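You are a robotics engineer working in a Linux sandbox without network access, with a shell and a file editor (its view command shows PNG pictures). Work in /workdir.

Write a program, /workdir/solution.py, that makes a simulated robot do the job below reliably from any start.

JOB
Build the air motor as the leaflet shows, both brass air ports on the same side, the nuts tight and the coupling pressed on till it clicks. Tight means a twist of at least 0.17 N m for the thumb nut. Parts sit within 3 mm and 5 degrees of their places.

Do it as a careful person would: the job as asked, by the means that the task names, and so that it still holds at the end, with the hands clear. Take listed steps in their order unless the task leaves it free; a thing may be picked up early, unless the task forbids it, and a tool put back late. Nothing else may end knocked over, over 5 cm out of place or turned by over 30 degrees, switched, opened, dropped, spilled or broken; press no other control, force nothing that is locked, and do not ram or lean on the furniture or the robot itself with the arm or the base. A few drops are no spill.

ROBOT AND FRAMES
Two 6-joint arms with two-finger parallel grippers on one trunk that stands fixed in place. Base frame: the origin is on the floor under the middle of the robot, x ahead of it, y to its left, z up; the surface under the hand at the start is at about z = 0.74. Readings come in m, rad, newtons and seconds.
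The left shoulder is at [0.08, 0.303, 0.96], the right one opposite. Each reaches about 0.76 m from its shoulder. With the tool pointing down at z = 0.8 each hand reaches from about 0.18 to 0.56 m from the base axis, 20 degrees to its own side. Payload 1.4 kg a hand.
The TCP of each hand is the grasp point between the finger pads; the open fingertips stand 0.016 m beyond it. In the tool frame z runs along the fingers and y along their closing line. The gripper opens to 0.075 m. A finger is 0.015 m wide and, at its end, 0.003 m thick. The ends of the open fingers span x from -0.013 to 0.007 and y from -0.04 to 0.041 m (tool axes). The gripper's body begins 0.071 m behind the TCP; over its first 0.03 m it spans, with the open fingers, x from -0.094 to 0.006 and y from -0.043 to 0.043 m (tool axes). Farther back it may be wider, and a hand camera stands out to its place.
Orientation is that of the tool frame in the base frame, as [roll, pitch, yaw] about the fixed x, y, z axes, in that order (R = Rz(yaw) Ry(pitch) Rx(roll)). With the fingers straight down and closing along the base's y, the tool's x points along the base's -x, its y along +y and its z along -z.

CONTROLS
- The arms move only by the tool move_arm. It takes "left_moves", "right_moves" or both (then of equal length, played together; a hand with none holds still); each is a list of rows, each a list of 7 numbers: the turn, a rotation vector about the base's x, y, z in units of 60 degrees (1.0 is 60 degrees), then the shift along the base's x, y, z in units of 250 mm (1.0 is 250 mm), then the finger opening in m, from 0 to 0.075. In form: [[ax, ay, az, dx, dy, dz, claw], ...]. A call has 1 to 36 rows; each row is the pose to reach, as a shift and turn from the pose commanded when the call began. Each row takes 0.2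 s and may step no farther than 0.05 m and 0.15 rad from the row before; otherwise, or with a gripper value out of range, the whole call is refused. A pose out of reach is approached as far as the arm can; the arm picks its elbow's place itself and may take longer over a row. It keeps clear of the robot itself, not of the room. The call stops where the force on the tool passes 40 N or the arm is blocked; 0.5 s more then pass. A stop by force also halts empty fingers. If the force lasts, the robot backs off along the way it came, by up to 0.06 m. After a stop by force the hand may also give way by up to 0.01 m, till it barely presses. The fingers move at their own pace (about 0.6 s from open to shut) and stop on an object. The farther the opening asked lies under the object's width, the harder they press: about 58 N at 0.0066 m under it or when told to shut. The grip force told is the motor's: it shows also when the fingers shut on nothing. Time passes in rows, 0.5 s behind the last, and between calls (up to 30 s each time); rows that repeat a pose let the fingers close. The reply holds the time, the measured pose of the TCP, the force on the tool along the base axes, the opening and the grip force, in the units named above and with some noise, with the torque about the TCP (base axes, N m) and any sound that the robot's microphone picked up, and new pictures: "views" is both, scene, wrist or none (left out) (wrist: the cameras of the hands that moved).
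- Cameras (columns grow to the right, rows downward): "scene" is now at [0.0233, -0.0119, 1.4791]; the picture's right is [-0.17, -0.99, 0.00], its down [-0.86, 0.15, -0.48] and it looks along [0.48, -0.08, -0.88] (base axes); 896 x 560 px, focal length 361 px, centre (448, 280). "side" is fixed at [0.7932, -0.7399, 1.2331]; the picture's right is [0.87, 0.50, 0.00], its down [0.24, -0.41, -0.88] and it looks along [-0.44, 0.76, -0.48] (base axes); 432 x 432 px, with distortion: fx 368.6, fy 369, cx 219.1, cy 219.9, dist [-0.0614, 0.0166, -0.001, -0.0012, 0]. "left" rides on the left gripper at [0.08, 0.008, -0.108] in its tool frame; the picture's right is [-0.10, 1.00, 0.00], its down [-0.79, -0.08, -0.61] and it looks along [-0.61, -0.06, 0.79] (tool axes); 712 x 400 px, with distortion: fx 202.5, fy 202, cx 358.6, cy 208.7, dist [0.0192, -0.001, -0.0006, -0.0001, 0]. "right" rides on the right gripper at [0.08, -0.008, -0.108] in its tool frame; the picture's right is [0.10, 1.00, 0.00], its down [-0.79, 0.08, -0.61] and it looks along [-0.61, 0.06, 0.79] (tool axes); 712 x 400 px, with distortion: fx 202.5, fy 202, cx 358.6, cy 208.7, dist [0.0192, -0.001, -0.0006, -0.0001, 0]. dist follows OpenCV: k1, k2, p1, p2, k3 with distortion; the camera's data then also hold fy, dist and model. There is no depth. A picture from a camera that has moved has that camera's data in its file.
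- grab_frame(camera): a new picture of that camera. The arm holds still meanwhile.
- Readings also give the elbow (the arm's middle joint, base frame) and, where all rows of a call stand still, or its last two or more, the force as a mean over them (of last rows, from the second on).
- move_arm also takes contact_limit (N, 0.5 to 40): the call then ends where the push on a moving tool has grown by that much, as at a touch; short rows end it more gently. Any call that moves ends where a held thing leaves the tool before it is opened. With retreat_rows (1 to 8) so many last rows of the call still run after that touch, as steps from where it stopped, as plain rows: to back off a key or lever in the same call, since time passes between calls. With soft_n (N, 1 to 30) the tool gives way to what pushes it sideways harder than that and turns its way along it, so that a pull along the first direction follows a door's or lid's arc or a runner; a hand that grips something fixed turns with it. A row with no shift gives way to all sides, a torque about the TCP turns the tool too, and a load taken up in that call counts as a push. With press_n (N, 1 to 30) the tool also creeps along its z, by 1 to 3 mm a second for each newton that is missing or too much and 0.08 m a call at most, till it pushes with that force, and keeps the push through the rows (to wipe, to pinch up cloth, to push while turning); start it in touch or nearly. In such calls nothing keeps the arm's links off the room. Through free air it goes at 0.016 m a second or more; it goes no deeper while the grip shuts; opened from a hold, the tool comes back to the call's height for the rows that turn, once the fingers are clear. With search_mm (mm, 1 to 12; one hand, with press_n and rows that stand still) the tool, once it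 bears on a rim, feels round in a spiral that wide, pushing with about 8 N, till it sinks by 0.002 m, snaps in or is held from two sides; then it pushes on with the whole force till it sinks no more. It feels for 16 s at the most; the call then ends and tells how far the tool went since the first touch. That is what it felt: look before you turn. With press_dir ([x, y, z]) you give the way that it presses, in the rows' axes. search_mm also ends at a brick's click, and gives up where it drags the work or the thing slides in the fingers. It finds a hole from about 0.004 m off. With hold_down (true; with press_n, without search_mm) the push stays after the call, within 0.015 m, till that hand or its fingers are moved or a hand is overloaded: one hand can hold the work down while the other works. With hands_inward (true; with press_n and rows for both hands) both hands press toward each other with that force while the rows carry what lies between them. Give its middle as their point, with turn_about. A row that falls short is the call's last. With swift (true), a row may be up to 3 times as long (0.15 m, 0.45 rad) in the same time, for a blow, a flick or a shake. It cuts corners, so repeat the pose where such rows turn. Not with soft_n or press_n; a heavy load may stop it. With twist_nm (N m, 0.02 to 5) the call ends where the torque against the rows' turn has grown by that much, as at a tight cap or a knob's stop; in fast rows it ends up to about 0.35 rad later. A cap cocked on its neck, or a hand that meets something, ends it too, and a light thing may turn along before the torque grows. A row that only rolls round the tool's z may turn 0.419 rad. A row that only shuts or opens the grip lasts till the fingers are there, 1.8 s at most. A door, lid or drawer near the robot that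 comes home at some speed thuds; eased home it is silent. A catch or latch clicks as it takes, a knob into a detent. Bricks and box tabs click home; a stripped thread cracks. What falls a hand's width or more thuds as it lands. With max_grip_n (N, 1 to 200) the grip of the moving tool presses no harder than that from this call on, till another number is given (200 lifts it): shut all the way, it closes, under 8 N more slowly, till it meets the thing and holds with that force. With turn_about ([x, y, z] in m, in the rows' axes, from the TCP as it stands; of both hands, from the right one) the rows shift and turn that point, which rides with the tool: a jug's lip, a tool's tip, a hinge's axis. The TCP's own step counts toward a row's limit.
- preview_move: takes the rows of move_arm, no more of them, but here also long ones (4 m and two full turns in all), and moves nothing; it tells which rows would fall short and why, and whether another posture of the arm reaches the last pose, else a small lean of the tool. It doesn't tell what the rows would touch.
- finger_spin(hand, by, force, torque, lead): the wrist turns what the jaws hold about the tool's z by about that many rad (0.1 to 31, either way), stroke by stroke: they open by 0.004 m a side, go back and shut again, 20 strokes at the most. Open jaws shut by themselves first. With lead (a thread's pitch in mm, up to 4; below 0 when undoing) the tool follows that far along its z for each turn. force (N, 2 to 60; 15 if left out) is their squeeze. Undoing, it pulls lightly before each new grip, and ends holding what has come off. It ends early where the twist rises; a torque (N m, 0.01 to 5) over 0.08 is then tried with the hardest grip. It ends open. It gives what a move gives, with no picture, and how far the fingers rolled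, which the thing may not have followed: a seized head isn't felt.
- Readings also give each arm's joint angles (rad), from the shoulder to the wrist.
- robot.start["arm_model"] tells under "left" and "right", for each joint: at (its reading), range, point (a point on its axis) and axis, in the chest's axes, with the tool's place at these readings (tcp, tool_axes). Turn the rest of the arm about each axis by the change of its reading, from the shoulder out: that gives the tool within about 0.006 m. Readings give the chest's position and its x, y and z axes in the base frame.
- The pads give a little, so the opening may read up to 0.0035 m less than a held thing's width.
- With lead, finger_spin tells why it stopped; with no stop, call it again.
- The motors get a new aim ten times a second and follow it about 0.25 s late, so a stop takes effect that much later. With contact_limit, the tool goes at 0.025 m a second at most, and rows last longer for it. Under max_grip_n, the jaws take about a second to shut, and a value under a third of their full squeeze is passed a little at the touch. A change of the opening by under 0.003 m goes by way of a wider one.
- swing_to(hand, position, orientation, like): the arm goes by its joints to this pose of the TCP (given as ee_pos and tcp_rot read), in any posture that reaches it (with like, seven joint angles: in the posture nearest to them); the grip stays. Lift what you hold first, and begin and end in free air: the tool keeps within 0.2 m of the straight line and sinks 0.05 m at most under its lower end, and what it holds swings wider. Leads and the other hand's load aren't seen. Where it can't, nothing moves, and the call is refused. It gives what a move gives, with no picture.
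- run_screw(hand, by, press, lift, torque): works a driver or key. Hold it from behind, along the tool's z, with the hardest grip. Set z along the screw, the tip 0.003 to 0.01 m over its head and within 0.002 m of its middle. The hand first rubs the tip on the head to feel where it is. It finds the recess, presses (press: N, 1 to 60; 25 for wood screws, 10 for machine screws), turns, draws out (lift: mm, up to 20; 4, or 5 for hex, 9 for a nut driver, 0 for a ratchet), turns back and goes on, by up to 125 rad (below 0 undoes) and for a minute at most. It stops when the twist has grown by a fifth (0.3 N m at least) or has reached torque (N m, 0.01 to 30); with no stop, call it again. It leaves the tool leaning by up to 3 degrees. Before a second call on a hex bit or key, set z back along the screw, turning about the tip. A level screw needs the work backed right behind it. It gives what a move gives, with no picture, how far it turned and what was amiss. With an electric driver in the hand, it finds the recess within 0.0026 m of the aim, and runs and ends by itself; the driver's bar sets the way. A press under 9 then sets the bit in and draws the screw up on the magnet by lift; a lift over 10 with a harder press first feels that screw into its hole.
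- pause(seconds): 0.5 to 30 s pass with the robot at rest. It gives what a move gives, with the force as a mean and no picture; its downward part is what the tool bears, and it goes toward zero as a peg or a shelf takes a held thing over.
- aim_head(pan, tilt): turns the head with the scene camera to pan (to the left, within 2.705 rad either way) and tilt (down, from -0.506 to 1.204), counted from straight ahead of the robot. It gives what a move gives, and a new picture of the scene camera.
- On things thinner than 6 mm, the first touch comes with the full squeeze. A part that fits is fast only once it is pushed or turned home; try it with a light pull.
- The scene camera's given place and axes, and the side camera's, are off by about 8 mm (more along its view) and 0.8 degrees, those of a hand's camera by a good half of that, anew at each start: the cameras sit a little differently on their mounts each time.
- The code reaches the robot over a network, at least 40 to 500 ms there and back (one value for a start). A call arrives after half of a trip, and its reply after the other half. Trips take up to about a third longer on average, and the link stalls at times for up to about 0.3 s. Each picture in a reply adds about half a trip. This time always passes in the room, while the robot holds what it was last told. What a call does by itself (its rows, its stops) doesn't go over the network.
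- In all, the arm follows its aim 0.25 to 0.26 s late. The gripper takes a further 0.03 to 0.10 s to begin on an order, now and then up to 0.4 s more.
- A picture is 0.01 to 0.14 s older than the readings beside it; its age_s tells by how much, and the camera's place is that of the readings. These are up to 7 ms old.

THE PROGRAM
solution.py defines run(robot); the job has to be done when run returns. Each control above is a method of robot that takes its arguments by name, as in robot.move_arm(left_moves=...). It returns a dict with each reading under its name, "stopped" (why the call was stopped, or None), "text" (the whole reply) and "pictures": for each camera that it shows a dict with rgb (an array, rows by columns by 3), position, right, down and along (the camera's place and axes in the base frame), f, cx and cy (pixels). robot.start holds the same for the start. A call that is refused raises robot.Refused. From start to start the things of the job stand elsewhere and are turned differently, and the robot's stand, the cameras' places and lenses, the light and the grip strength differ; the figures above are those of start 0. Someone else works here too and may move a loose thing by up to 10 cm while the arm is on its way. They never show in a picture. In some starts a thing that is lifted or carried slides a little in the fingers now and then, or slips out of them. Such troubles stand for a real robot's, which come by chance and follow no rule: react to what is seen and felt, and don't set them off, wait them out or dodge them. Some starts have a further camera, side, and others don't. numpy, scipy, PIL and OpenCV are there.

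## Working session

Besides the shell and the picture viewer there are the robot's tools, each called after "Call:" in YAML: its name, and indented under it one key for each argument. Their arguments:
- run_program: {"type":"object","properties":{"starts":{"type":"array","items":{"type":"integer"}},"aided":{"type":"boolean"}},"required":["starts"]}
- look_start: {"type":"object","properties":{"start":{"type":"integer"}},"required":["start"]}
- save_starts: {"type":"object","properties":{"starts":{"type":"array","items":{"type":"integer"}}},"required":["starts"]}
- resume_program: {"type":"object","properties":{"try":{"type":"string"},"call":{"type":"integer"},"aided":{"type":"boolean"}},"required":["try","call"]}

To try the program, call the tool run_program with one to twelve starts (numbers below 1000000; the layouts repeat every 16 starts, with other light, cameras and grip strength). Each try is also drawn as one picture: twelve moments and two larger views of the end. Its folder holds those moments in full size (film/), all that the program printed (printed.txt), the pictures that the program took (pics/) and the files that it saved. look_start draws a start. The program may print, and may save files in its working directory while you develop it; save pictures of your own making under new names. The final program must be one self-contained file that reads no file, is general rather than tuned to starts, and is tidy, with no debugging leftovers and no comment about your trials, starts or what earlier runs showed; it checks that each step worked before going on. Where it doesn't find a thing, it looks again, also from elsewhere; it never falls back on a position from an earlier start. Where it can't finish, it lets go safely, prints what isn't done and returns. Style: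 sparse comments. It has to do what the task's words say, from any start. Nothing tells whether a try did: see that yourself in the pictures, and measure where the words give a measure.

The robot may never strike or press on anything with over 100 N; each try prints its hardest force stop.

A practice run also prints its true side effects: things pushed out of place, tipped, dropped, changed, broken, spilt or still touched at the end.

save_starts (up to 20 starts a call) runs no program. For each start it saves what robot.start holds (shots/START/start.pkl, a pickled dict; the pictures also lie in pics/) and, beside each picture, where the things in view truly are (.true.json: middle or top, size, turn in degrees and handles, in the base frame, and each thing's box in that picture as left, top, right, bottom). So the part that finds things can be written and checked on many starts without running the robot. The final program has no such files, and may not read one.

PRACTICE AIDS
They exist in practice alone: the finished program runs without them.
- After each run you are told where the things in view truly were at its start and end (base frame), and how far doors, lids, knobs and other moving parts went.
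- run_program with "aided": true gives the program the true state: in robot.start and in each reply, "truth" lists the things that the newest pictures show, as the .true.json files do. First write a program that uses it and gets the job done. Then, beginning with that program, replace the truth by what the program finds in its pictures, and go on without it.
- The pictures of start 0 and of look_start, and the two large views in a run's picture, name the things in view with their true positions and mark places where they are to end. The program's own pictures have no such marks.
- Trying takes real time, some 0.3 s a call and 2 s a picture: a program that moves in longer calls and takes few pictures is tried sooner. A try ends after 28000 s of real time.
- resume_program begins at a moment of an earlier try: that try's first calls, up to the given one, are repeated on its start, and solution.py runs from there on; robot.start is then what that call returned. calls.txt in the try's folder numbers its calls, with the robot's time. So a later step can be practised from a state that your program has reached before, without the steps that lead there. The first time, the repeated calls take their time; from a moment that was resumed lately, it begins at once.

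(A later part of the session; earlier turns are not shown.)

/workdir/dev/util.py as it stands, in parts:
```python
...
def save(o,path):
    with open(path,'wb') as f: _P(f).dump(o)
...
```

```bash
cd /workdir; cmp solution.py w/clean_056.py && echo same; wc solution.py; ls runs | tail -14; for d in runs/056_start*; do echo "== $d"; grep -n -B1 aim_head $d/calls.txt | cut -c1-150; done
```

```text
same
  2478  15109 121170 solution.py
055_start107
055_start223
056_start232
056_start233
056_start234
056_start235
056_start236
056_start237
056_start238
056_start239
056_start240
056_start241
056_start242
056_start243
== runs/056_start232
2-2 5.3 s move_arm
3:3 6.5 s aim_head
--
23-23 56.7 s move_arm
24:24 57.9 s aim_head
== runs/056_start233
2-2 4.6 s move_arm
3:3 6.0 s aim_head
--
27-27 66.5 s move_arm
28:28 67.7 s aim_head
--
95-95 177.9 s move_arm
96:96 179.1 s aim_head
== runs/056_start234
2-2 5.1 s move_arm
3:3 6.6 s aim_head
--
22-22 57.8 s move_arm
23:23 59.1 s aim_head
== runs/056_start235
2-2 4.5 s move_arm
3:3 5.7 s aim_head
4:4 11.1 s aim_head
--
27-27 68.3 s move_arm
28:28 69.7 s aim_head
== runs/056_start236
2-2 4.7 s move_arm
3:3 6.0 s aim_head
--
22-22 57.5 s move_arm
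23:23 58.6 s aim_head
== runs/056_start237
2-2 6.3 s move_arm
3:3 7.4 s aim_head
--
30-30 75.6 s move_arm
31:31 76.8 s aim_head
--
367-367 607.2 s move_arm
368:368 608.3 s aim_head
== runs/056_start238
2-2 5.3 s move_arm
3:3 6.8 s aim_head
--
20-20 55.8 s move_arm
21:21 57.2 s aim_head
--
438-438 822.4 s move_arm
439:439 823.8 s aim_head
== runs/056_start239
2-2 5.2 s move_arm
3:3 6.6 s aim_head
--
24-24 59.5 s move_arm
25:25 60.7 s aim_head
--
33-33 78.3 s move_arm
34:34 79.4 s aim_head
== runs/056_start240
2-2 4.9 s move_arm
3:3 6.3 s aim_head
--
23-23 61.7 s move_arm
24:24 62.9 s aim_head
== runs/056_start241
2-2 5.2 s move_arm
3:3 6.3 s aim_head
--
26-26 61.6 s move_arm
27:27 62.6 s aim_head
== runs/056_start242
2-2 6.1 s move_arm
3:3 7.4 s aim_head
--
22-22 53.6 s move_arm
23:23 54.7 s aim_head
== runs/056_start243
2-2 4.9 s move_arm
3:3 6.1 s aim_head
--
28-28 66.1 s move_arm
29:29 67.2 s aim_head
```

```bash
cd /workdir; for d in runs/056_start*; do echo "== $d"; ls $d; cat $d/printed.txt | tail -5; done | head -150
```

```text
== runs/056_start232
calls.txt
film
film.png
pics
printed.txt
solution.py
The air motor is built.
== runs/056_start233
calls.txt
film
film.png
pics
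printed.txt
solution.py
The air motor is built.
== runs/056_start234
calls.txt
film
film.png
pics
printed.txt
solution.py
The air motor is built.
== runs/056_start235
calls.txt
film
film.png
pics
printed.txt
solution.py
The air motor is built.
== runs/056_start236
calls.txt
film
film.png
pics
printed.txt
solution.py
The air motor is built.
== runs/056_start237
calls.txt
film
film.png
pics
printed.txt
solution.py
The air motor is built.
== runs/056_start238
calls.txt
film
film.png
pics
printed.txt
solution.py
The air motor is built.
== runs/056_start239
calls.txt
film
film.png
pics
printed.txt
solution.py
The air motor is built.
== runs/056_start240
calls.txt
film
film.png
pics
printed.txt
solution.py
The air motor is built.
== runs/056_start241
calls.txt
film
film.png
pics
printed.txt
solution.py
The air motor is built.
== runs/056_start242
calls.txt
film
film.png
pics
printed.txt
solution.py
The air motor is built.
== runs/056_start243
calls.txt
film
film.png
pics
printed.txt
solution.py
The air motor is built.
```

```bash
cd /workdir; grep -n "aim_head" solution.py; grep -n "^def \|^class \|    def " solution.py | head -200
```

```text
1518:        picture = self.robot.aim_head(pan=pan, tilt=tilt)["pictures"]["scene"]
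22:def rot(v):
26:def rotvec(R):
32:def rx(a):
36:def ry(a):
40:def rz(a):
44:def pose(R=None, p=(0, 0, 0)):
52:def inv(T):
56:def apply(T, P):
60:def shifted(T, d):
64:def unturned(T):
68:def nudge(T, d):
72:def twist(A, B):
77:def blend(A, B, t):
81:def adjoint(T):
88:def norm(v):
92:def unit(v):
96:def wrap(a, period=2 * np.pi):
100:def heading(T):
104:def lean(T):
108:def ramp(x, lo, hi):
112:def spread(mm, deg):
126:def chain(side, q):
140:def forward(side, q):
144:def jacobian(side, q):
149:def joints(side, T):
166:def slack(q):
171:def trunk_room(side, T):
178:def tool_axes(yaw, tilt=0.0):
185:def hull(discs, step=1.2):
199:def disc(r, x=0, y=0):
203:def box(x0, x1, y0, y1, r=0.2):
207:class Solid:
208:    def blocks(self, P, eye):
224:class Shape(Solid):
229:    def __init__(self, colour, solids, holes=(), rings=(), creases=(), lumps=(), period=0.0, step=1.2):
270:    def surface(discs, z0, z1, step):
277:    def inside(self, P, grid=None):
283:    def edges(self, eye):
309:    def outermost(discs, angle, eye):
314:def block(xs, ys, zs):
318:class Gripper(Solid):
333:    def __init__(self):
337:    def pieces(cls, gap):
341:    def distance(cls, P, gap, fingers=True):
350:    def inside(self, P):
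358:    def edges(self, eye):
377:def rotor_shape():
417:class View:
420:    def __init__(self, picture, camera):
430:    def pixels(self, C):
439:    def project(self, P):
442:    def within(self, uv, border=3):
445:    def on_plane(self, uv, z):
455:    def sample(self, image, uv, how=cv2.INTER_LINEAR):
459:    def colour(self, name):
486:    def responses(self):
500:    def edges_near(self, uv, normal, sigma):
518:class Outline:
521:    def __init__(self, view, body, others, where=None):
543:    def linear(self, rel):
555:    def measure(self, rel, sigma):
568:    def settle(self, rel, prior, sigmas):
575:    def tint(self, rel, reach=0):
592:    def search(self, cov, keep=3):
636:class Filter:
639:    def __init__(self):
642:    def add(self, frame, sd):
650:    def solve(self, terms):
662:    def commit(self, terms):
668:    def between(self, a, b):
673:    def constrain(self, a, b, error, sd):
682:class Frame:
685:    def __init__(self, filt, parent, rel, sd, shape=None, name=""):
689:    def local(self):
692:    def commit(self):
695:    def pose(self):
698:    def jacobian(self):
705:    def loosen(self, sd, axes=None):
709:    def variance(self, sd, axes=None):
713:    def turn(self, R, about=np.zeros(3)):
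720:    def rides_on(self, other):
723:    def reset(self, parent, rel, sd):
728:    def attach(self, parent):
737:def rigid(T):
742:def told_pose(picture):
746:def read_pose(reply, side):
750:class ToolFrame:
755:    def __init__(self, filt, side, reply):
768:    def read(self, reply):
776:    def forget(self, stay):
783:    def design(self, q):
793:    def mounts(self, e):
797:    def true_pose(self, q):
802:    def joints_for(self, T):
811:    def pose(self):
817:    def jacobian(self):
823:    def commit(self):
827:def term(filt, outline, rel, sigma):
835:class Match:
836:    def __init__(self, outline, rel, prior):
846:def locate(view, body, others, cov, places=(None,)):
859:class Scene:
862:    def __init__(self):
867:    def add(self, kind):
873:    def all(self, kind):
876:    def cloud(self, near, reach=0.3, without=None):
885:    def doubt(self, camera, body, P=None):
889:    def has_moved(self, view, thing, freedom):
906:    def lost(self, camera, thing, P=None):
909:    def gather(self, view, order, wanted):
924:    def fit(self, view, wanted=(), extra=3):
956:    def hole_sign(self, view, rack, side):
963:    def port_sign(self, view, thing, side):
1002:def from_above(view, image, height=0.0):
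1009:def largest(mask):
1014:def round_kernel(size):
1018:def leaning_box(rim):
1030:def free_bench(view):
1046:def in_picture(view, region):
1053:def peaks(view, shape, others, allowed, count, level):
1074:def resting(kind, down, turn=0.0):
1081:def way_down(thing):
1086:def lying(T):
1090:def shape_at(kind, T):
1095:def rests(kind, fallen):
1110:def detect(view, kind, others, allowed, count=4, fallen=False, level=0.0):
1133:class Trouble(Exception):
1137:class Stopped(Trouble):
1141:class Lost(Trouble):
1145:def camera_mount(side):
1151:class Arm:
1154:    def __init__(self, robot, scene, side):
1164:    def pose(self):
1167:    def reach(self, *poses):
1171:    def outward(self, T):
1174:    def take(self, reply):
1180:    def play(self, commands, opening=None, **options):
1203:    def let_go(self):
1208:    def aim(self, T, push=0.0):
1217:    def follow(self, poses, opening=None, step=0.04, hold=2, push=0.0, **options):
1234:    def line(self, T, opening=None, step=0.02, **options):
1239:    def miss(self, T):
1242:    def sink(self, T, gain=0.0, **options):
1248:    def relax(self):
1252:    def fingers(self, opening, **options):
1255:    def view(self):
1258:    def look(self, *wanted, watch=None):
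1276:    def surface(self, T=None):
1287:    def clearance(self, T, gap, points):
1291:    def outline(self, T):
1296:    def above(self, T, height):
1302:    def raised(self, T, level):
1314:    def route_room(self, poses, gap):
1334:    def route(self, T, opening=None, least=0.003):
1347:    def travel(self, T, opening=None, route=None):
1356:    def park(self):
1373:class Grip:
1376:    def __init__(self, tip, width, turns=None, back=0.0, room=22, x=0.0):
1381:    def tool(self, turn, tilt):
1387:    def holds(self, tilts):
1394:class Pinch(Grip):
1397:    def __init__(self, place, width, turns, angles):
1401:    def holds(self, tilts):
1425:def strain(arm, T, gaps, points, rise, least=0.0025):
1443:class Plan:
1446:    def __init__(self, cost, arm, thing, grip, hold, target):
1450:def spun(targets, turns=AROUND):
1454:def best_end(arm, grip, ends, points, rise):
1459:def plan_carry(scene, arms, thing, targets, rise, tilts=(-15, 60), grips=None, headings=AROUND, sweep=0.0, here=None):
1497:class Bench:
1500:    def __init__(self, robot):
1515:    def overview(self, pan=0.0, tilt=1.0):
1522:    def peek(self, point, turn=0.0):
1542:    def settle(self, thing, level=TABLE):
1549:    def found_at(self, thing, T):
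1556:    def survey(self, number=0):
1590:    def study(self, thing):
1616:    def face_port(self, thing):
1625:    def choose(self, view, thing, places, sd):
1634:    def bearing_rests(self, bearing):
1656:    def study_bearing(self, bearing):
1675:    def crown(self, thing):
1679:    def find_again(self, view, thing, reach):
1695:    def examine(self, thing):
1707:    def take_stock(self):
1731:class Hands(Bench):
1732:    def come_to(self, plan, alone=True):
1739:        def goal(height=0.0):
1742:        def check(most):
1776:    def landmarks(self, thing):
1783:    def close_on(arm, thing, grip):
1788:    def pick(self, plan):
1807:    def see_held(arm, *marks, watch=None):
1813:    def lift(self, arm, height=0.025):
1821:    def motor_top(self):
1825:    def release(arm, opening):
1832:    def set_down(self, plan):
1835:        def goal(height):
1855:    def move(self, plan):
1859:    def free_spots(self, thing, side):
```

```bash
cd /workdir; for p in "233 96" "237 368" "238 439" "239 34"; do set -- $p; echo "== $1 call $2"; sed -n "$(( $2 - 22 )),$(( $2 + 14 ))p" runs/056_start$1/calls.txt | tr '\n' ';'; echo; ls runs/056_start$1/pics | grep -i "scene.png" | tr '\n' ' '; echo; done
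```

```text
== 233 call 96
74 142.9 s move_arm;75 144.0 s move_arm;76 145.1 s move_arm;77 147.0 s move_arm;78 148.7 s move_arm;79 148.9 s grab_frame;80 150.6 s move_arm;81 152.7 s move_arm;82 154.0 s move_arm;83 155.1 s move_arm;84 157.0 s move_arm;85 158.1 s move_arm;86 158.3 s grab_frame;87 164.2 s move_arm;88 168.2 s move_arm;89 168.4 s grab_frame;90 170.2 s pause;91 170.3 s grab_frame;92 171.8 s move_arm;93 172.8 s move_arm;94 174.7 s move_arm;95 177.9 s move_arm;96 179.1 s aim_head;97 183.9 s move_arm;98 184.1 s grab_frame;99 186.8 s move_arm;100 187.0 s grab_frame;101 190.8 s move_arm;102 191.0 s grab_frame;103 192.9 s move_arm;104 194.2 s move_arm;105 194.4 s grab_frame;106 196.0 s move_arm;107 197.3 s move_arm;108 198.4 s move_arm;109 198.6 s grab_frame;110 200.7 s move_arm;
000_scene.png 003_scene.png 036_scene.png 118_scene.png 
== 237 call 368
346 572.8 s move_arm;347 574.0 s move_arm;348 574.2 s grab_frame;349 575.9 s move_arm;350 577.1 s move_arm;351 578.2 s move_arm;352 578.3 s grab_frame;353 579.8 s move_arm;354 583.5 s move_arm;355 584.5 s move_arm;356 585.6 s move_arm;357 587.1 s move_arm;358 587.2 s grab_frame;359 592.8 s move_arm;360 597.2 s move_arm;361 597.3 s grab_frame;362 599.1 s pause;363 599.2 s grab_frame;364 600.7 s move_arm;365 601.6 s move_arm;366 603.9 s move_arm;367 607.2 s move_arm;368 608.3 s aim_head;369 613.3 s move_arm;370 615.0 s move_arm;371 615.1 s grab_frame;372 619.7 s move_arm;373 625.6 s move_arm;374 625.7 s grab_frame;375 627.5 s move_arm;376 628.8 s move_arm;377 628.9 s grab_frame;378 630.6 s move_arm;379 631.8 s move_arm;380 632.9 s move_arm;381 633.1 s grab_frame;382 635.0 s move_arm;
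000_scene.png 004_scene.png 040_scene.png 410_scene.png 
== 238 call 439
417 780.8 s move_arm;418 782.1 s move_arm;419 783.4 s move_arm;420 785.4 s move_arm;421 786.9 s move_arm;422 787.3 s grab_frame;423 789.4 s move_arm;424 791.7 s move_arm;425 793.2 s move_arm;426 794.6 s move_arm;427 796.5 s move_arm;428 797.8 s move_arm;429 798.2 s grab_frame;430 805.0 s move_arm;431 810.0 s move_arm;432 810.4 s grab_frame;433 812.5 s pause;434 812.9 s grab_frame;435 814.7 s move_arm;436 816.0 s move_arm;437 818.2 s move_arm;438 822.4 s move_arm;439 823.8 s aim_head;440 829.1 s move_arm;441 829.5 s grab_frame;442 832.1 s move_arm;443 832.5 s grab_frame;444 835.8 s move_arm;445 836.2 s grab_frame;446 838.5 s move_arm;447 840.0 s move_arm;448 840.4 s grab_frame;449 842.4 s move_arm;450 843.9 s move_arm;451 845.2 s move_arm;452 845.6 s grab_frame;453 847.8 s move_arm;
000_scene.png 004_scene.png 029_scene.png 490_scene.png 
== 239 call 34
12 30.7 s grab_frame;13 35.4 s move_arm;14 40.2 s move_arm;15 40.4 s grab_frame;16 44.4 s move_arm;17 44.5 s grab_frame;18 48.0 s move_arm;19 48.1 s grab_frame;20 51.7 s move_arm;21 51.9 s grab_frame;22 55.5 s move_arm;23 55.6 s grab_frame;24 59.5 s move_arm;25 60.7 s aim_head;26 67.2 s move_arm;27 67.2 s grab_frame;28 68.9 s pause;29 69.0 s grab_frame;30 70.4 s move_arm;31 71.2 s move_arm;32 73.4 s move_arm;33 78.3 s move_arm;34 79.4 s aim_head;35 84.7 s move_arm;36 86.3 s move_arm;37 86.5 s grab_frame;38 88.9 s move_arm;39 89.0 s grab_frame;40 90.8 s move_arm;41 92.0 s move_arm;42 92.1 s grab_frame;43 93.6 s move_arm;44 94.8 s move_arm;45 95.9 s move_arm;46 96.0 s grab_frame;47 97.8 s move_arm;48 99.5 s move_arm;
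000_scene.png 004_scene.png 032_scene.png 043_scene.png 
```

```bash
cd /workdir; sed -n 1250,1276p solution.py; sed -n 1731,1860p solution.py; sed -n 2330,2478p solution.py
```

```text
        self.follow([self.pose()], hold=1)

    def fingers(self, opening, **options):
        return self.play([self.command], opening, **options)

    def view(self):
        return View(self.robot.grab_frame(camera=self.side)["pictures"][self.side], self.camera)

    def look(self, *wanted, watch=None):
        """Takes a picture and fits it. The held part may have slid, and the watched one may have been moved."""
        for again in (0, 1):
            if again:
                self.take(self.robot.pause(seconds=0.7))
            view, T = self.view(), self.pose()
            if self.held:
                slide = self.held.variance(spread([0, 0, 4], 0), unturned(T))
                slide += self.held.variance(spread([0.5 + 3 * again, 0, 0.5 + 3 * again], [0, 6 + 8 * again, 0]), T)
                self.scene.has_moved(view, self.held, slide)
            if watch:
                shove = watch.variance(spread([6, 6, 5 * (watch.name == "bearing")], [0, 0, 8]), unturned(watch.pose()))
                self.scene.has_moved(view, watch, shove)
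            found = self.scene.fit(view, wanted)
            if wanted[0] in found and len(set(found) & set(wanted)) >= min(2, len(wanted)):
                break
        return found

    def surface(self, T=None):
class Hands(Bench):
    def come_to(self, plan, alone=True):
        """Brings the open fingers round a thing."""
        arm, thing, grip, planned = plan.arm, plan.thing, plan.grip, plan.thing.pose()
        self.sought = whole = self.base if thing in self.built else thing
        if alone:
            arm.other.park()

        def goal(height=0.0):
            return arm.above(thing.pose() @ plan.hold, height)

        def check(most):
            found = arm.look(thing, *self.landmarks(thing), watch=whole)
            d = twist(planned, thing.pose())
            if not (thing in found or thing is whole and len(set(found) & set(self.landmarks(thing))) > 1):
                raise Lost("the %s is not to be seen" % thing.name)
            if norm(d[:3]) > most or norm(d[3:]) > 12 * DEG:
                raise Trouble("the %s is not where it was" % thing.name)

        top = apply(thing.pose(), thing.shape.corners)[:, 2].max()
        arm.travel(arm.raised(goal(), max(top + 0.02, arm.outline(goal())[:, 2].min() + 0.045))[-1], grip.wide)
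        check(0.02)
        if self.face_port(thing):
            raise Trouble("the port of the %s is on the other side" % thing.name)
        if norm(twist(planned, thing.pose())[:3]) > 0.005 and \
                strain(arm, goal(), [grip.wide], self.scene.cloud(planned[:3, 3], 0.3, whole), 0.02, 0.001) == np.inf:
            raise Trouble("the %s is not where it was" % thing.name)
        planned = thing.pose()
        arm.follow([*arm.raised(goal(0.02), arm.outline(arm.pose())[:, 2].min() - 0.01)[::-1], goal(0.02)])
        for again in range(3):
            if again:
                arm.line(goal(0.02))
            arm.sink(goal(0.012), 0.8)
            check(0.01)
            arm.sink(goal(0.004), 0.7)
            if arm.sink(goal(), 0.3)[2] < -0.0015:
                arm.sink(shifted(goal(), 0.5 * arm.miss(goal())))
            arm.relax()
            check(0.01)
            miss = arm.miss(goal())
            if abs(miss[2]) < 0.0013 + 0.0005 * again and norm(miss[:2]) < 0.0025 + 0.0005 * again:
                break
        if norm(miss) > 0.007:
            raise Trouble("the fingers do not get round the %s" % thing.name)

    def landmarks(self, thing):
        """The parts of the motor that can be seen, if the thing is on it or on its way there."""
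        if thing not in self.built and not isinstance(thing.parent, ToolFrame):
            return []
        return [t for t in self.built[::-1] if t is not thing and t.name not in ("vane", "bearing")]

    @staticmethod
    def close_on(arm, thing, grip):
        arm.grip, arm.grip_gap = grip, arm.fingers(0)[arm.side + "_finger_gap"]
        if not max(grip.width - 0.005, 0.0008) < arm.grip_gap < grip.width + 0.003:
            raise Trouble("the fingers missed the %s" % thing.name)

    def pick(self, plan):
        arm, thing, grip = plan.arm, plan.thing, plan.grip
        if arm.held is thing:
            return
        self.come_to(plan)
        self.close_on(arm, thing, grip)
        self.losses = 0
        arm.held, arm.load = thing, sum(WEIGHTS[t.name] for t in self.scene.things if t.rides_on(thing))
        thing.attach(arm.tool)
        thing.loosen(spread([0.4, 2, 0.3], [2, 0.7, 2]), arm.pose())
        arm.tool.forget(0.7)
        point = [grip.x, 0, grip.tip + 0.004]
        self.filter.constrain(arm.tool, thing, lambda T: [apply(T, point)[1], T[1, 2]], [0.2 * MM, 0.4 * DEG])
        if thing.name == "vane":
            self.filter.constrain(arm.tool, thing, lambda T: T[1, 0], 0.3 * DEG)
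        self.lift(arm)
        self.see_held(arm)

    @staticmethod
    def see_held(arm, *marks, watch=None):
        found = arm.look(arm.held, *marks, watch=watch)
        if arm.held not in found:
            raise Trouble("the %s sits askew in the fingers" % arm.held.name)
        return found

    def lift(self, arm, height=0.025):
        """Straight up, and clear of the motor if the load is on it."""
        level = arm.outline(arm.pose())[:, 2].min() + height
        if arm.held and self.built and arm.held is not self.base \
                and norm(arm.held.pose()[:2, 3] - self.base.pose()[:2, 3]) < 0.05:
            level = max(level, self.motor_top() + 0.012)
        arm.follow(arm.raised(arm.pose(), level), step=0.015)

    def motor_top(self):
        return max(apply(t.pose(), t.shape.corners)[:, 2].max() for t in self.built)

    @staticmethod
    def release(arm, opening):
        arm.load = 0.0
        arm.relax()
        arm.let_go()
        arm.fingers(opening)
        arm.tool.forget(0.7)

    def set_down(self, plan):
        arm, thing = plan.arm, plan.thing

        def goal(height):
            return shifted(plan.target, UP * height) @ inv(thing.rel)

        arm.travel(goal(0.025))
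        arm.look(thing)
        arm.line(goal(0.016))
        arm.sink(goal(0.008), 0.8)
        arm.look(thing)
        arm.sink(goal(0.001))
        arm.sink(goal(-0.001), push=arm.load, step=0.005)
        self.release(arm, plan.grip.wide)
        self.sought = thing
        thing.loosen(spread([1, 1, 3], [3, 3, 1.5]), unturned(thing.pose()))
        self.settle(thing)
        self.lift(arm, 0.03)
        if isinstance(plan.grip, Pinch):
            self.examine(thing)
        elif thing not in arm.look(thing, watch=thing):
            raise Lost("the %s did not stay where it was put" % thing.name)

    def move(self, plan):
        self.pick(plan)
        self.set_down(plan)

    def free_spots(self, thing, side):
        """Places on the bench, away from the motor, that the hand on that side reaches; the best first."""

    def hold_motor(self, arm):
        def way():
            return plan_carry(self.scene, [arm], self.base, [self.base.pose()], 0.025, (59, 61), [FLANKS])

        if not way() and norm(self.loose("coupling").pose()[:2, 3] - self.base.pose()[:2, 3]) < 0.3:
            self.set_aside(self.loose("coupling"))
        plan = way()
        if not plan:
            raise Trouble("no hand can hold the motor")
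        self.come_to(plan)
        self.close_on(arm, self.base, FLANKS)
        arm.relax()
        self.base.loosen(spread([1.5, 1.5, 0], [0, 0, 2]))
        arm.look(*self.landmarks(self.base), watch=self.base)

    def tighten(self, seat):
        """One hand holds the motor by its flanks while the other turns the nut home."""
        nut, arm = self.nut_on(seat)
        self.hold_motor(arm.other)
        middle = wrap(heading(arm.other.pose()) + np.pi / 2, np.pi) + np.sign(SHOULDER[arm.side][1]) * 33 * DEG
        first, last = middle + 29 * DEG, middle - 29 * DEG
        self.reach_nut(arm, nut, middle, False)
        for _ in range(30):
            if self.stroke(arm, nut, first, last, 0.28) and self.pull_tight(arm, nut, first, last):
                break
        else:
            raise Trouble("the nut does not get tight")
        self.roll(arm, nut, middle)
        seated = self.inspect(arm, seat) < 0.0025
        self.clear_hands()
        if not seated:
            raise Trouble("the nut jams above the plate")

    def pull_tight(self, arm, nut, first, last):
        """Winds up the soft wrist by the angle that the wanted twist takes, till the nut follows no more."""
        self.grip_nut(arm, nut, first)
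        twists, angle = [], TIGHT / ROLL_STIFFNESS + 0.9 * DEG
        while len(twists) < 30 and wrap(heading(arm.pose()) + np.pi - last) > 0:
            before = heading(arm.pose())
            reply = arm.follow([self.on_nut(nut, before + np.pi - angle)], hold=4)
            twists.append(reply[arm.side + "_torque"][2])
            if len(twists) > 2 and (np.mean(twists[-2:]) > TIGHT or max(twists[-3:]) < 0.55 * TIGHT):
                break
            if twists[-1] < TIGHT and wrap(before - heading(arm.pose())) < 0.5 * DEG:
                angle = min(angle + 0.3 * DEG, 6.5 * DEG)
        self.free_nut(arm)
        return np.mean(twists[-2:]) > 0.9 * TIGHT

    def fit_coupling(self, seat):
        if seat.filled():
            self.inspect(None, seat, seat.stages[-1])
            self.unseat(seat)
        self.insert(seat)
        arm, clicked = seat.arm, False
        for push in np.arange(4, 32, 3):
            with suppress(Stopped):
                arm.sink(seat.over(max(0, seat.height() - 0.002)), push=push, step=0.01)
            if clicked:
                break
            clicked = "snap" in arm.reply["text"] or "click" in arm.reply["text"]
        here = arm.pose()
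        with suppress(Stopped):
            for share in (0.6, 0.3, 0):
                arm.follow([here], push=share * push, hold=0)
        if not clicked and seat.height() > 0.001:
            raise Trouble("the coupling did not click")
        self.release(arm, arm.grip.narrow)
        self.assume(seat)

    def steps(self):
        """The steps of the leaflet, each as its name, a method and the arguments."""
        base, rotor = self.base, self.scene.all("rotor")[0]
        yield "placing the base", self.place_base
        yield "the lower bearing", self.fit_bearing, Seat(
            "bearing", base, [0, 0, 8], 8, (3.5,), 6.6, ([0.15, 0.15, 0.1], 0.2),
            tilts=(-15, 38), headings=(0, np.pi), grips=[Grip(5.3, 26)])
        yield "the cylinder", self.fit_part, Seat(
            "cylinder", base, [0, 0, 16], 66, (60, 48, 36, 24, 12, 4, 0), 5, ([0.4, 0.4, 0.1], [0.1, 0.1, 0.7]))
        yield "the rotor", self.fit_part, Seat(
            "rotor", base, [0, 0, 7.3], 39.5, (33, 22, 13, 10, 4, 0), 5, ([0.4, 0.4, 0.2], [0.3, 0.3, 2]),
            tilts=(-15, 45), turn=np.pi / 2)
        for slot in range(4):
            a = -slot * np.pi / 2
            yield "vane %d" % (slot + 1), self.fit_vane, Seat(
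                "vane", rotor, rz(a) @ [15, 0, 8.7], 39.5, (33.5, 26, 20), 28, ([1.2, 0.2, 0.3], [0.5, 1.5, 2]),
                tilts=(30, 65), turn=a), slot
        for slot in (4, 5):
            yield "turning the vanes in", self.turn_rotor, rotor, slot
        yield "the end plate", self.fit_part, Seat(
            "plate", base, [0, 0, 56], 28.5, (25, 20, 12, 4, 0), 5, ([0.5, 0.5, 0.1], [0.1, 0.1, 0.9]))
        yield "the upper bearing", self.fit_bearing, Seat(
            "bearing", base, [0, 0, 62], 22.5, (17, 9.5), 16, ([0.5, 0.5, 0.1], 0.2), tilts=(-15, 45))
        nuts = [Seat("nut", base, [x, 0, 70], 12, (6.5,), 9.5, ([0.15, 0.15, 0.3], 0.1), tilts=(-15, 45))
                for x in STUDS]
        stages = {"starting": self.start_nut, "running down": self.run_nut_down, "tightening": self.tighten}
        for name, step in stages.items():
            for number, seat in enumerate(nuts):
                yield "%s nut %d" % (name, number + 1), step, seat
        yield "the coupling", self.fit_coupling, Seat(
            "coupling", base, [0, 0, 72], 12.5, (8,), 10.5, ([0.5, 0.5, 0.3], 0.5), tilts=(0, 10))

    def prepare(self):
        for number in range(2):
            with suppress(Trouble):
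                self.survey(number)
                break
        else:
            self.survey(2)
        self.choose_site()

    def attempt(self, step, *arguments):
        """Does a step. After a failure the bench is looked over, and the step is tried in another way."""
        for number in range(TRIES):
            try:
                if number:
                    self.clear_hands(GRIPS if number % 2 else ["vane"])
                    self.take_stock()
                self.place_base(0.6 if number > 1 else 1.0)
                step(*arguments)
                break
            except Exception as trouble:
                if number == TRIES - 1:
                    raise
                self.losses = self.losses + 1 if isinstance(trouble, Lost) else 0
                for arm in self.arms:
                    arm.failures.append(arm.pose())
        self.left.failures, self.right.failures, self.sought, self.losses = [], [], None, 0


def run(robot):
    job, todo = Job(robot), [("the whole motor",)]
    try:
        job.prepare()
        todo = list(job.steps())
        while todo:
            job.attempt(*todo[0][1:])
            todo.pop(0)
    except Exception as trouble:
        print("Stopped, since %s. Not done: %s." % (trouble, ", ".join(step[0] for step in todo)))
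    for last in (False, False, True):
        try:
            job.clear_hands()
            break
        except Exception as trouble:
            if last:
                print("The hands are not clear, since %s." % trouble)
    if not todo:
        print("The air motor is built.")
```

```bash
cd /workdir; for p in "233 118" "237 410" "238 490" "239 043"; do set -- $p; n=$((10#$2)); echo == $1; ls runs/056_start$1/pics | grep png | awk -F_ -v n=$n '($1+0>=n-7 && $1+0<=n+2)' | tr '\n' ' '; echo; done
```

```text
== 233
112_right.png 118_scene.png 120_right.png 
== 237
403_right.png 405_right.png 410_scene.png 
== 238
485_right.png 490_scene.png 492_right.png 
== 239
037_right.png 043_scene.png 
```

```bash
cd /workdir; python3 - <<'E'
from PIL import Image, ImageDraw
import glob,os
rows=[]
for s,n,prev in ((233,118,'036'),(237,410,'040'),(238,490,'029'),(239,43,'032')):
    d=f'runs/056_start{s}/pics'
    fs=sorted(glob.glob(d+'/*'))
    print(s,[os.path.basename(f) for f in fs if n-9<=int(os.path.basename(f)[:3])<=n+3 and not f.endswith('json')])
    w=[f for f in fs if f.endswith('png') and int(os.path.basename(f)[:3])<n and 'scene' not in f and 'side' not in f][-1]
    ims=[Image.open(f'{d}/{prev}_scene.png').crop((220,100,680,400)).resize((613,400)),Image.open(w),Image.open(f'{d}/{n:03d}_scene.png').crop((220,100,680,400)).resize((613,400))]
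    r=Image.new('RGB',(613*2+712,400));x=0
    for i in ims: r.paste(i,(x,0));x+=i.width
    ImageDraw.Draw(r).text((5,5),f'{s} {os.path.basename(w)}',fill='red')
    rows.append(r)
o=Image.new('RGB',(rows[0].width,1600))
for i,r in enumerate(rows):o.paste(r,(0,400*i))
o.save('w/rec056.png')
E
```

```text
233 ['110_right.png', '112_right.png', '118_scene.png', '120_right.png']
237 ['403_right.png', '405_right.png', '410_scene.png', '413_right.png']
238 ['482_right.png', '485_right.png', '490_scene.png', '492_right.png']
239 ['035_right.png', '037_right.png', '043_scene.png']
```

View /workdir/w/rec056.png

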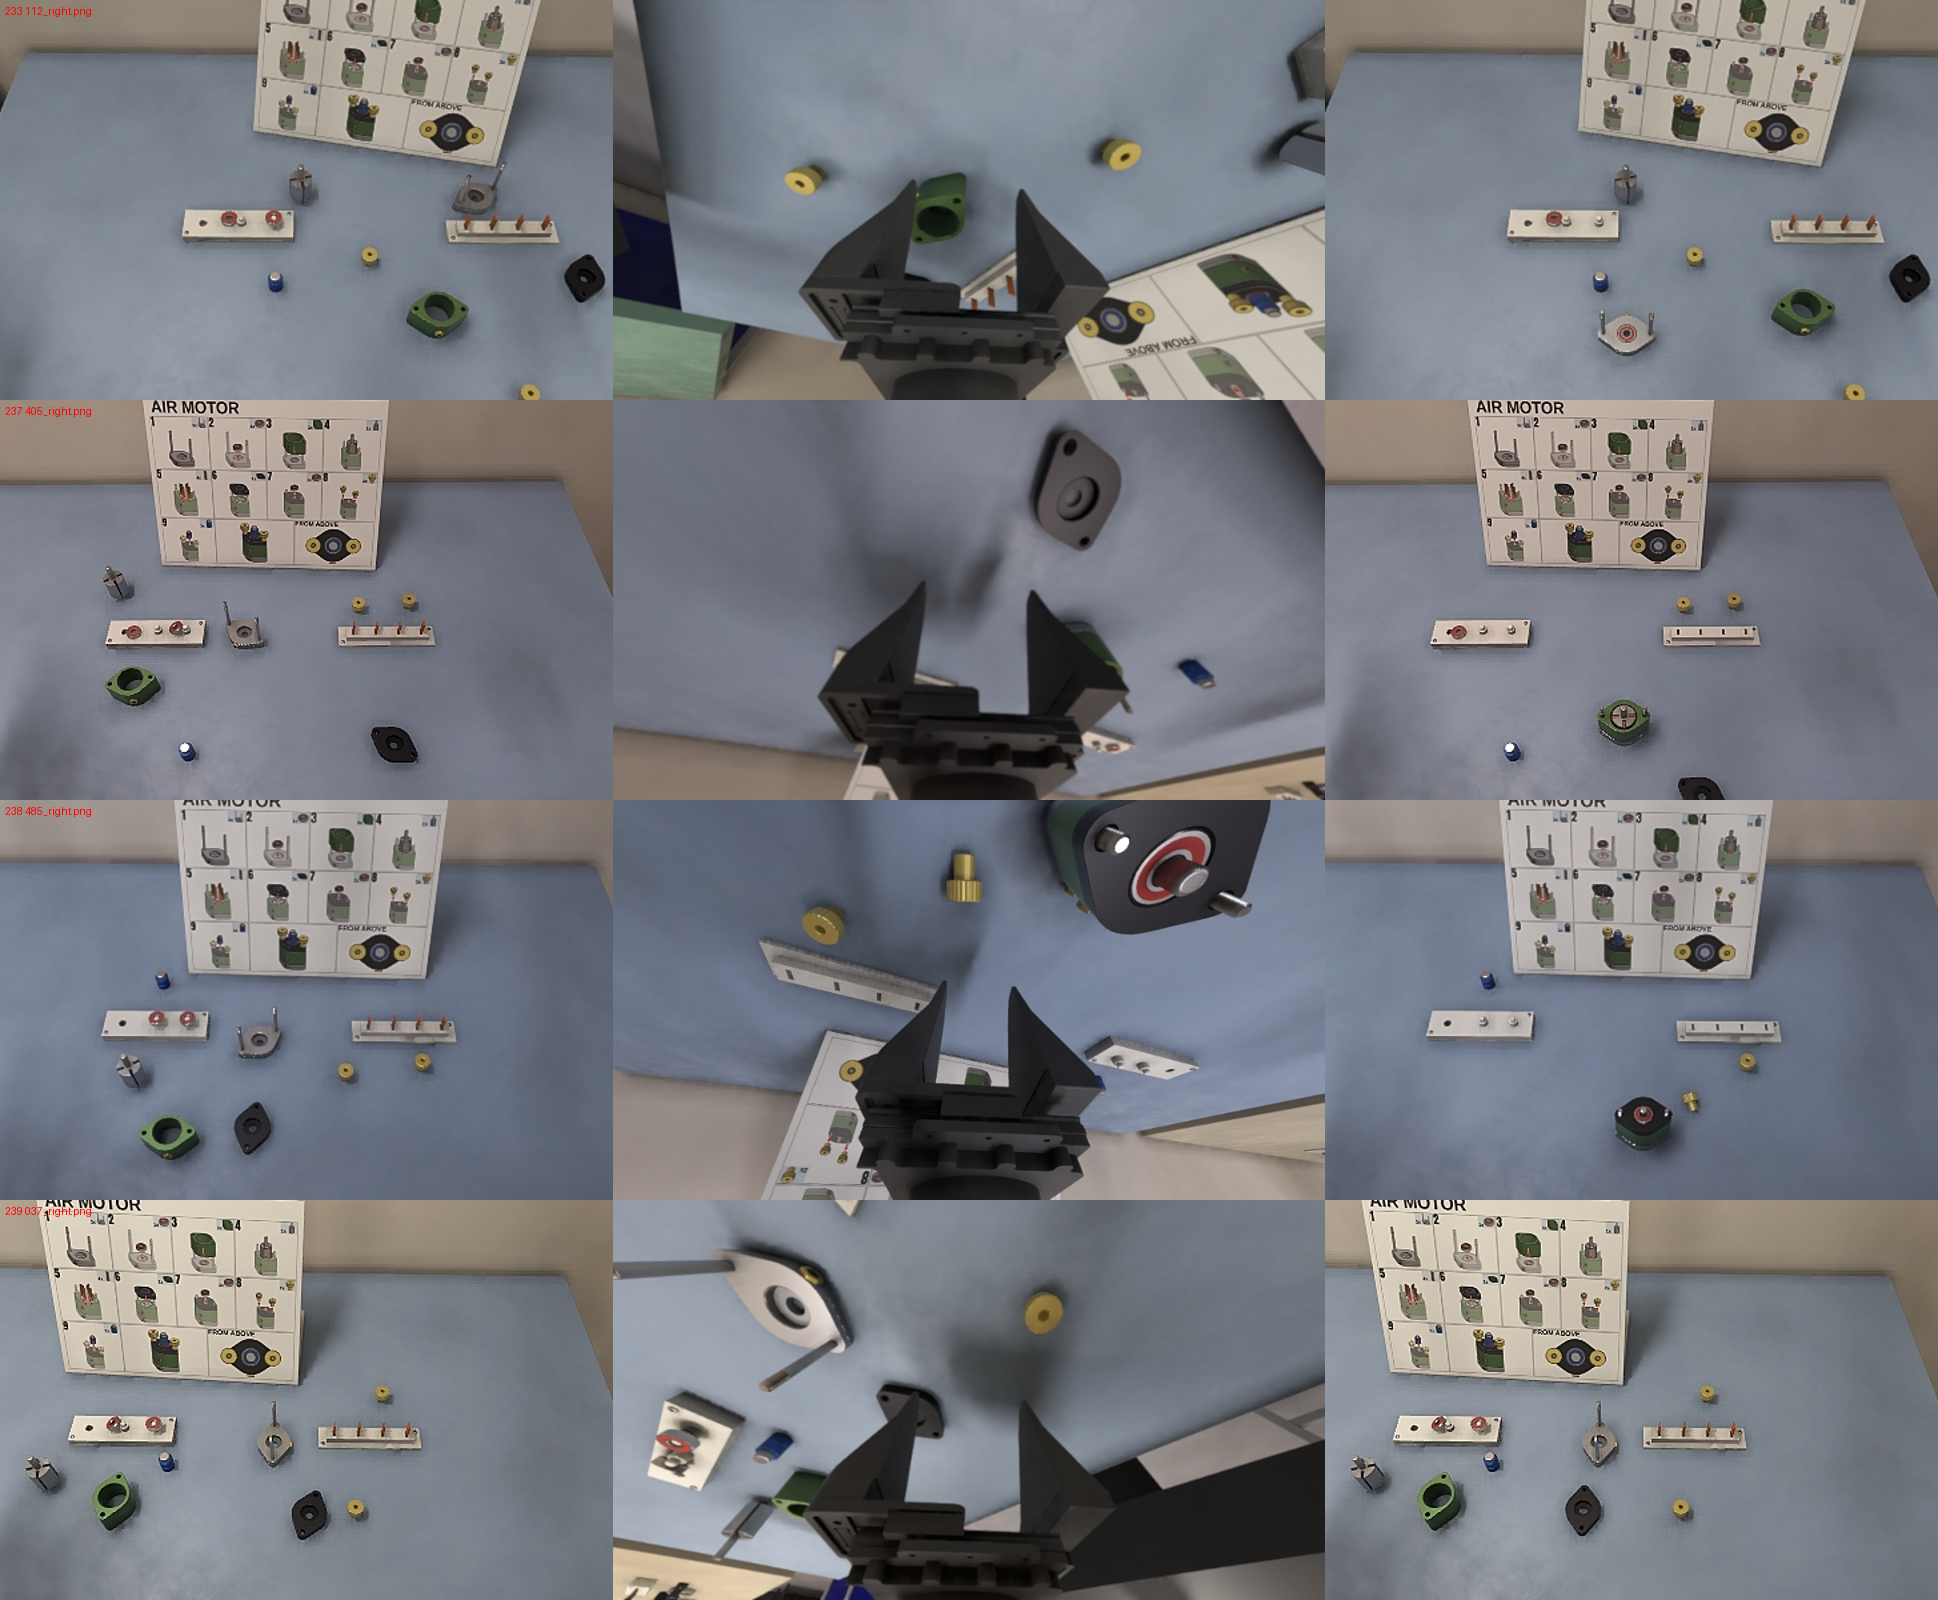

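```bash
cd /workdir; python3 - <<'E'
from PIL import Image, ImageDraw
import glob,os
d='runs/056_start238/pics'
fs=[f for f in sorted(glob.glob(d+'/*.png')) if 440<=int(os.path.basename(f)[:3])<=500]
print([os.path.basename(f) for f in fs])
fs=fs[-15:]
o=Image.new('RGB',(3*640,5*360))
for i,f in enumerate(fs):
    im=Image.open(f).resize((640,360));ImageDraw.Draw(im).text((5,5),os.path.basename(f),fill='red')
    o.paste(im,(640*(i%3),360*(i//3)))
o.save('w/rec238.png')
E
sed -n 385,440p runs/056_start238/calls.txt | tr '\n' ';'; for d in runs/056_start*; do echo -n "$d swing_to: "; grep -c swing_to $d/calls.txt; done
```

```text
['442_right.png', '445_left.png', '448_left.png', '452_left.png', '455_left.png', '457_left.png', '461_left.png', '472_left.png', '479_left.png', '482_right.png', '485_right.png', '490_scene.png', '492_right.png', '494_right.png', '496_right.png', '499_right.png']
385 719.5 s move_arm;386 721.7 s move_arm;387 723.8 s move_arm;388 725.7 s move_arm;389 727.2 s move_arm;390 728.6 s move_arm;391 729.9 s move_arm;392 731.6 s move_arm;393 732.1 s grab_frame;394 738.2 s move_arm;395 742.6 s move_arm;396 743.0 s grab_frame;397 745.3 s move_arm;398 746.8 s move_arm;399 747.2 s grab_frame;400 749.2 s move_arm;401 750.7 s move_arm;402 752.0 s move_arm;403 752.5 s grab_frame;404 754.2 s move_arm;405 756.0 s move_arm;406 756.4 s grab_frame;407 762.0 s move_arm;408 762.4 s grab_frame;409 764.5 s move_arm;410 766.0 s move_arm;411 767.5 s move_arm;412 767.9 s grab_frame;413 770.0 s move_arm;414 771.6 s move_arm;415 773.7 s move_arm;416 778.8 s move_arm;417 780.8 s move_arm;418 782.1 s move_arm;419 783.4 s move_arm;420 785.4 s move_arm;421 786.9 s move_arm;422 787.3 s grab_frame;423 789.4 s move_arm;424 791.7 s move_arm;425 793.2 s move_arm;426 794.6 s move_arm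;427 796.5 s move_arm;428 797.8 s move_arm;429 798.2 s grab_frame;430 805.0 s move_arm;431 810.0 s move_arm;432 810.4 s grab_frame;433 812.5 s pause;434 812.9 s grab_frame;435 814.7 s move_arm;436 816.0 s move_arm;437 818.2 s move_arm;438 822.4 s move_arm;439 823.8 s aim_head;440 829.1 s move_arm;runs/056_start232 swing_to: 2
runs/056_start233 swing_to: 2
runs/056_start234 swing_to: 2
runs/056_start235 swing_to: 2
runs/056_start236 swing_to: 2
runs/056_start237 swing_to: 2
runs/056_start238 swing_to: 2
runs/056_start239 swing_to: 2
runs/056_start240 swing_to: 2
runs/056_start241 swing_to: 2
runs/056_start242 swing_to: 2
runs/056_start243 swing_to: 2
```

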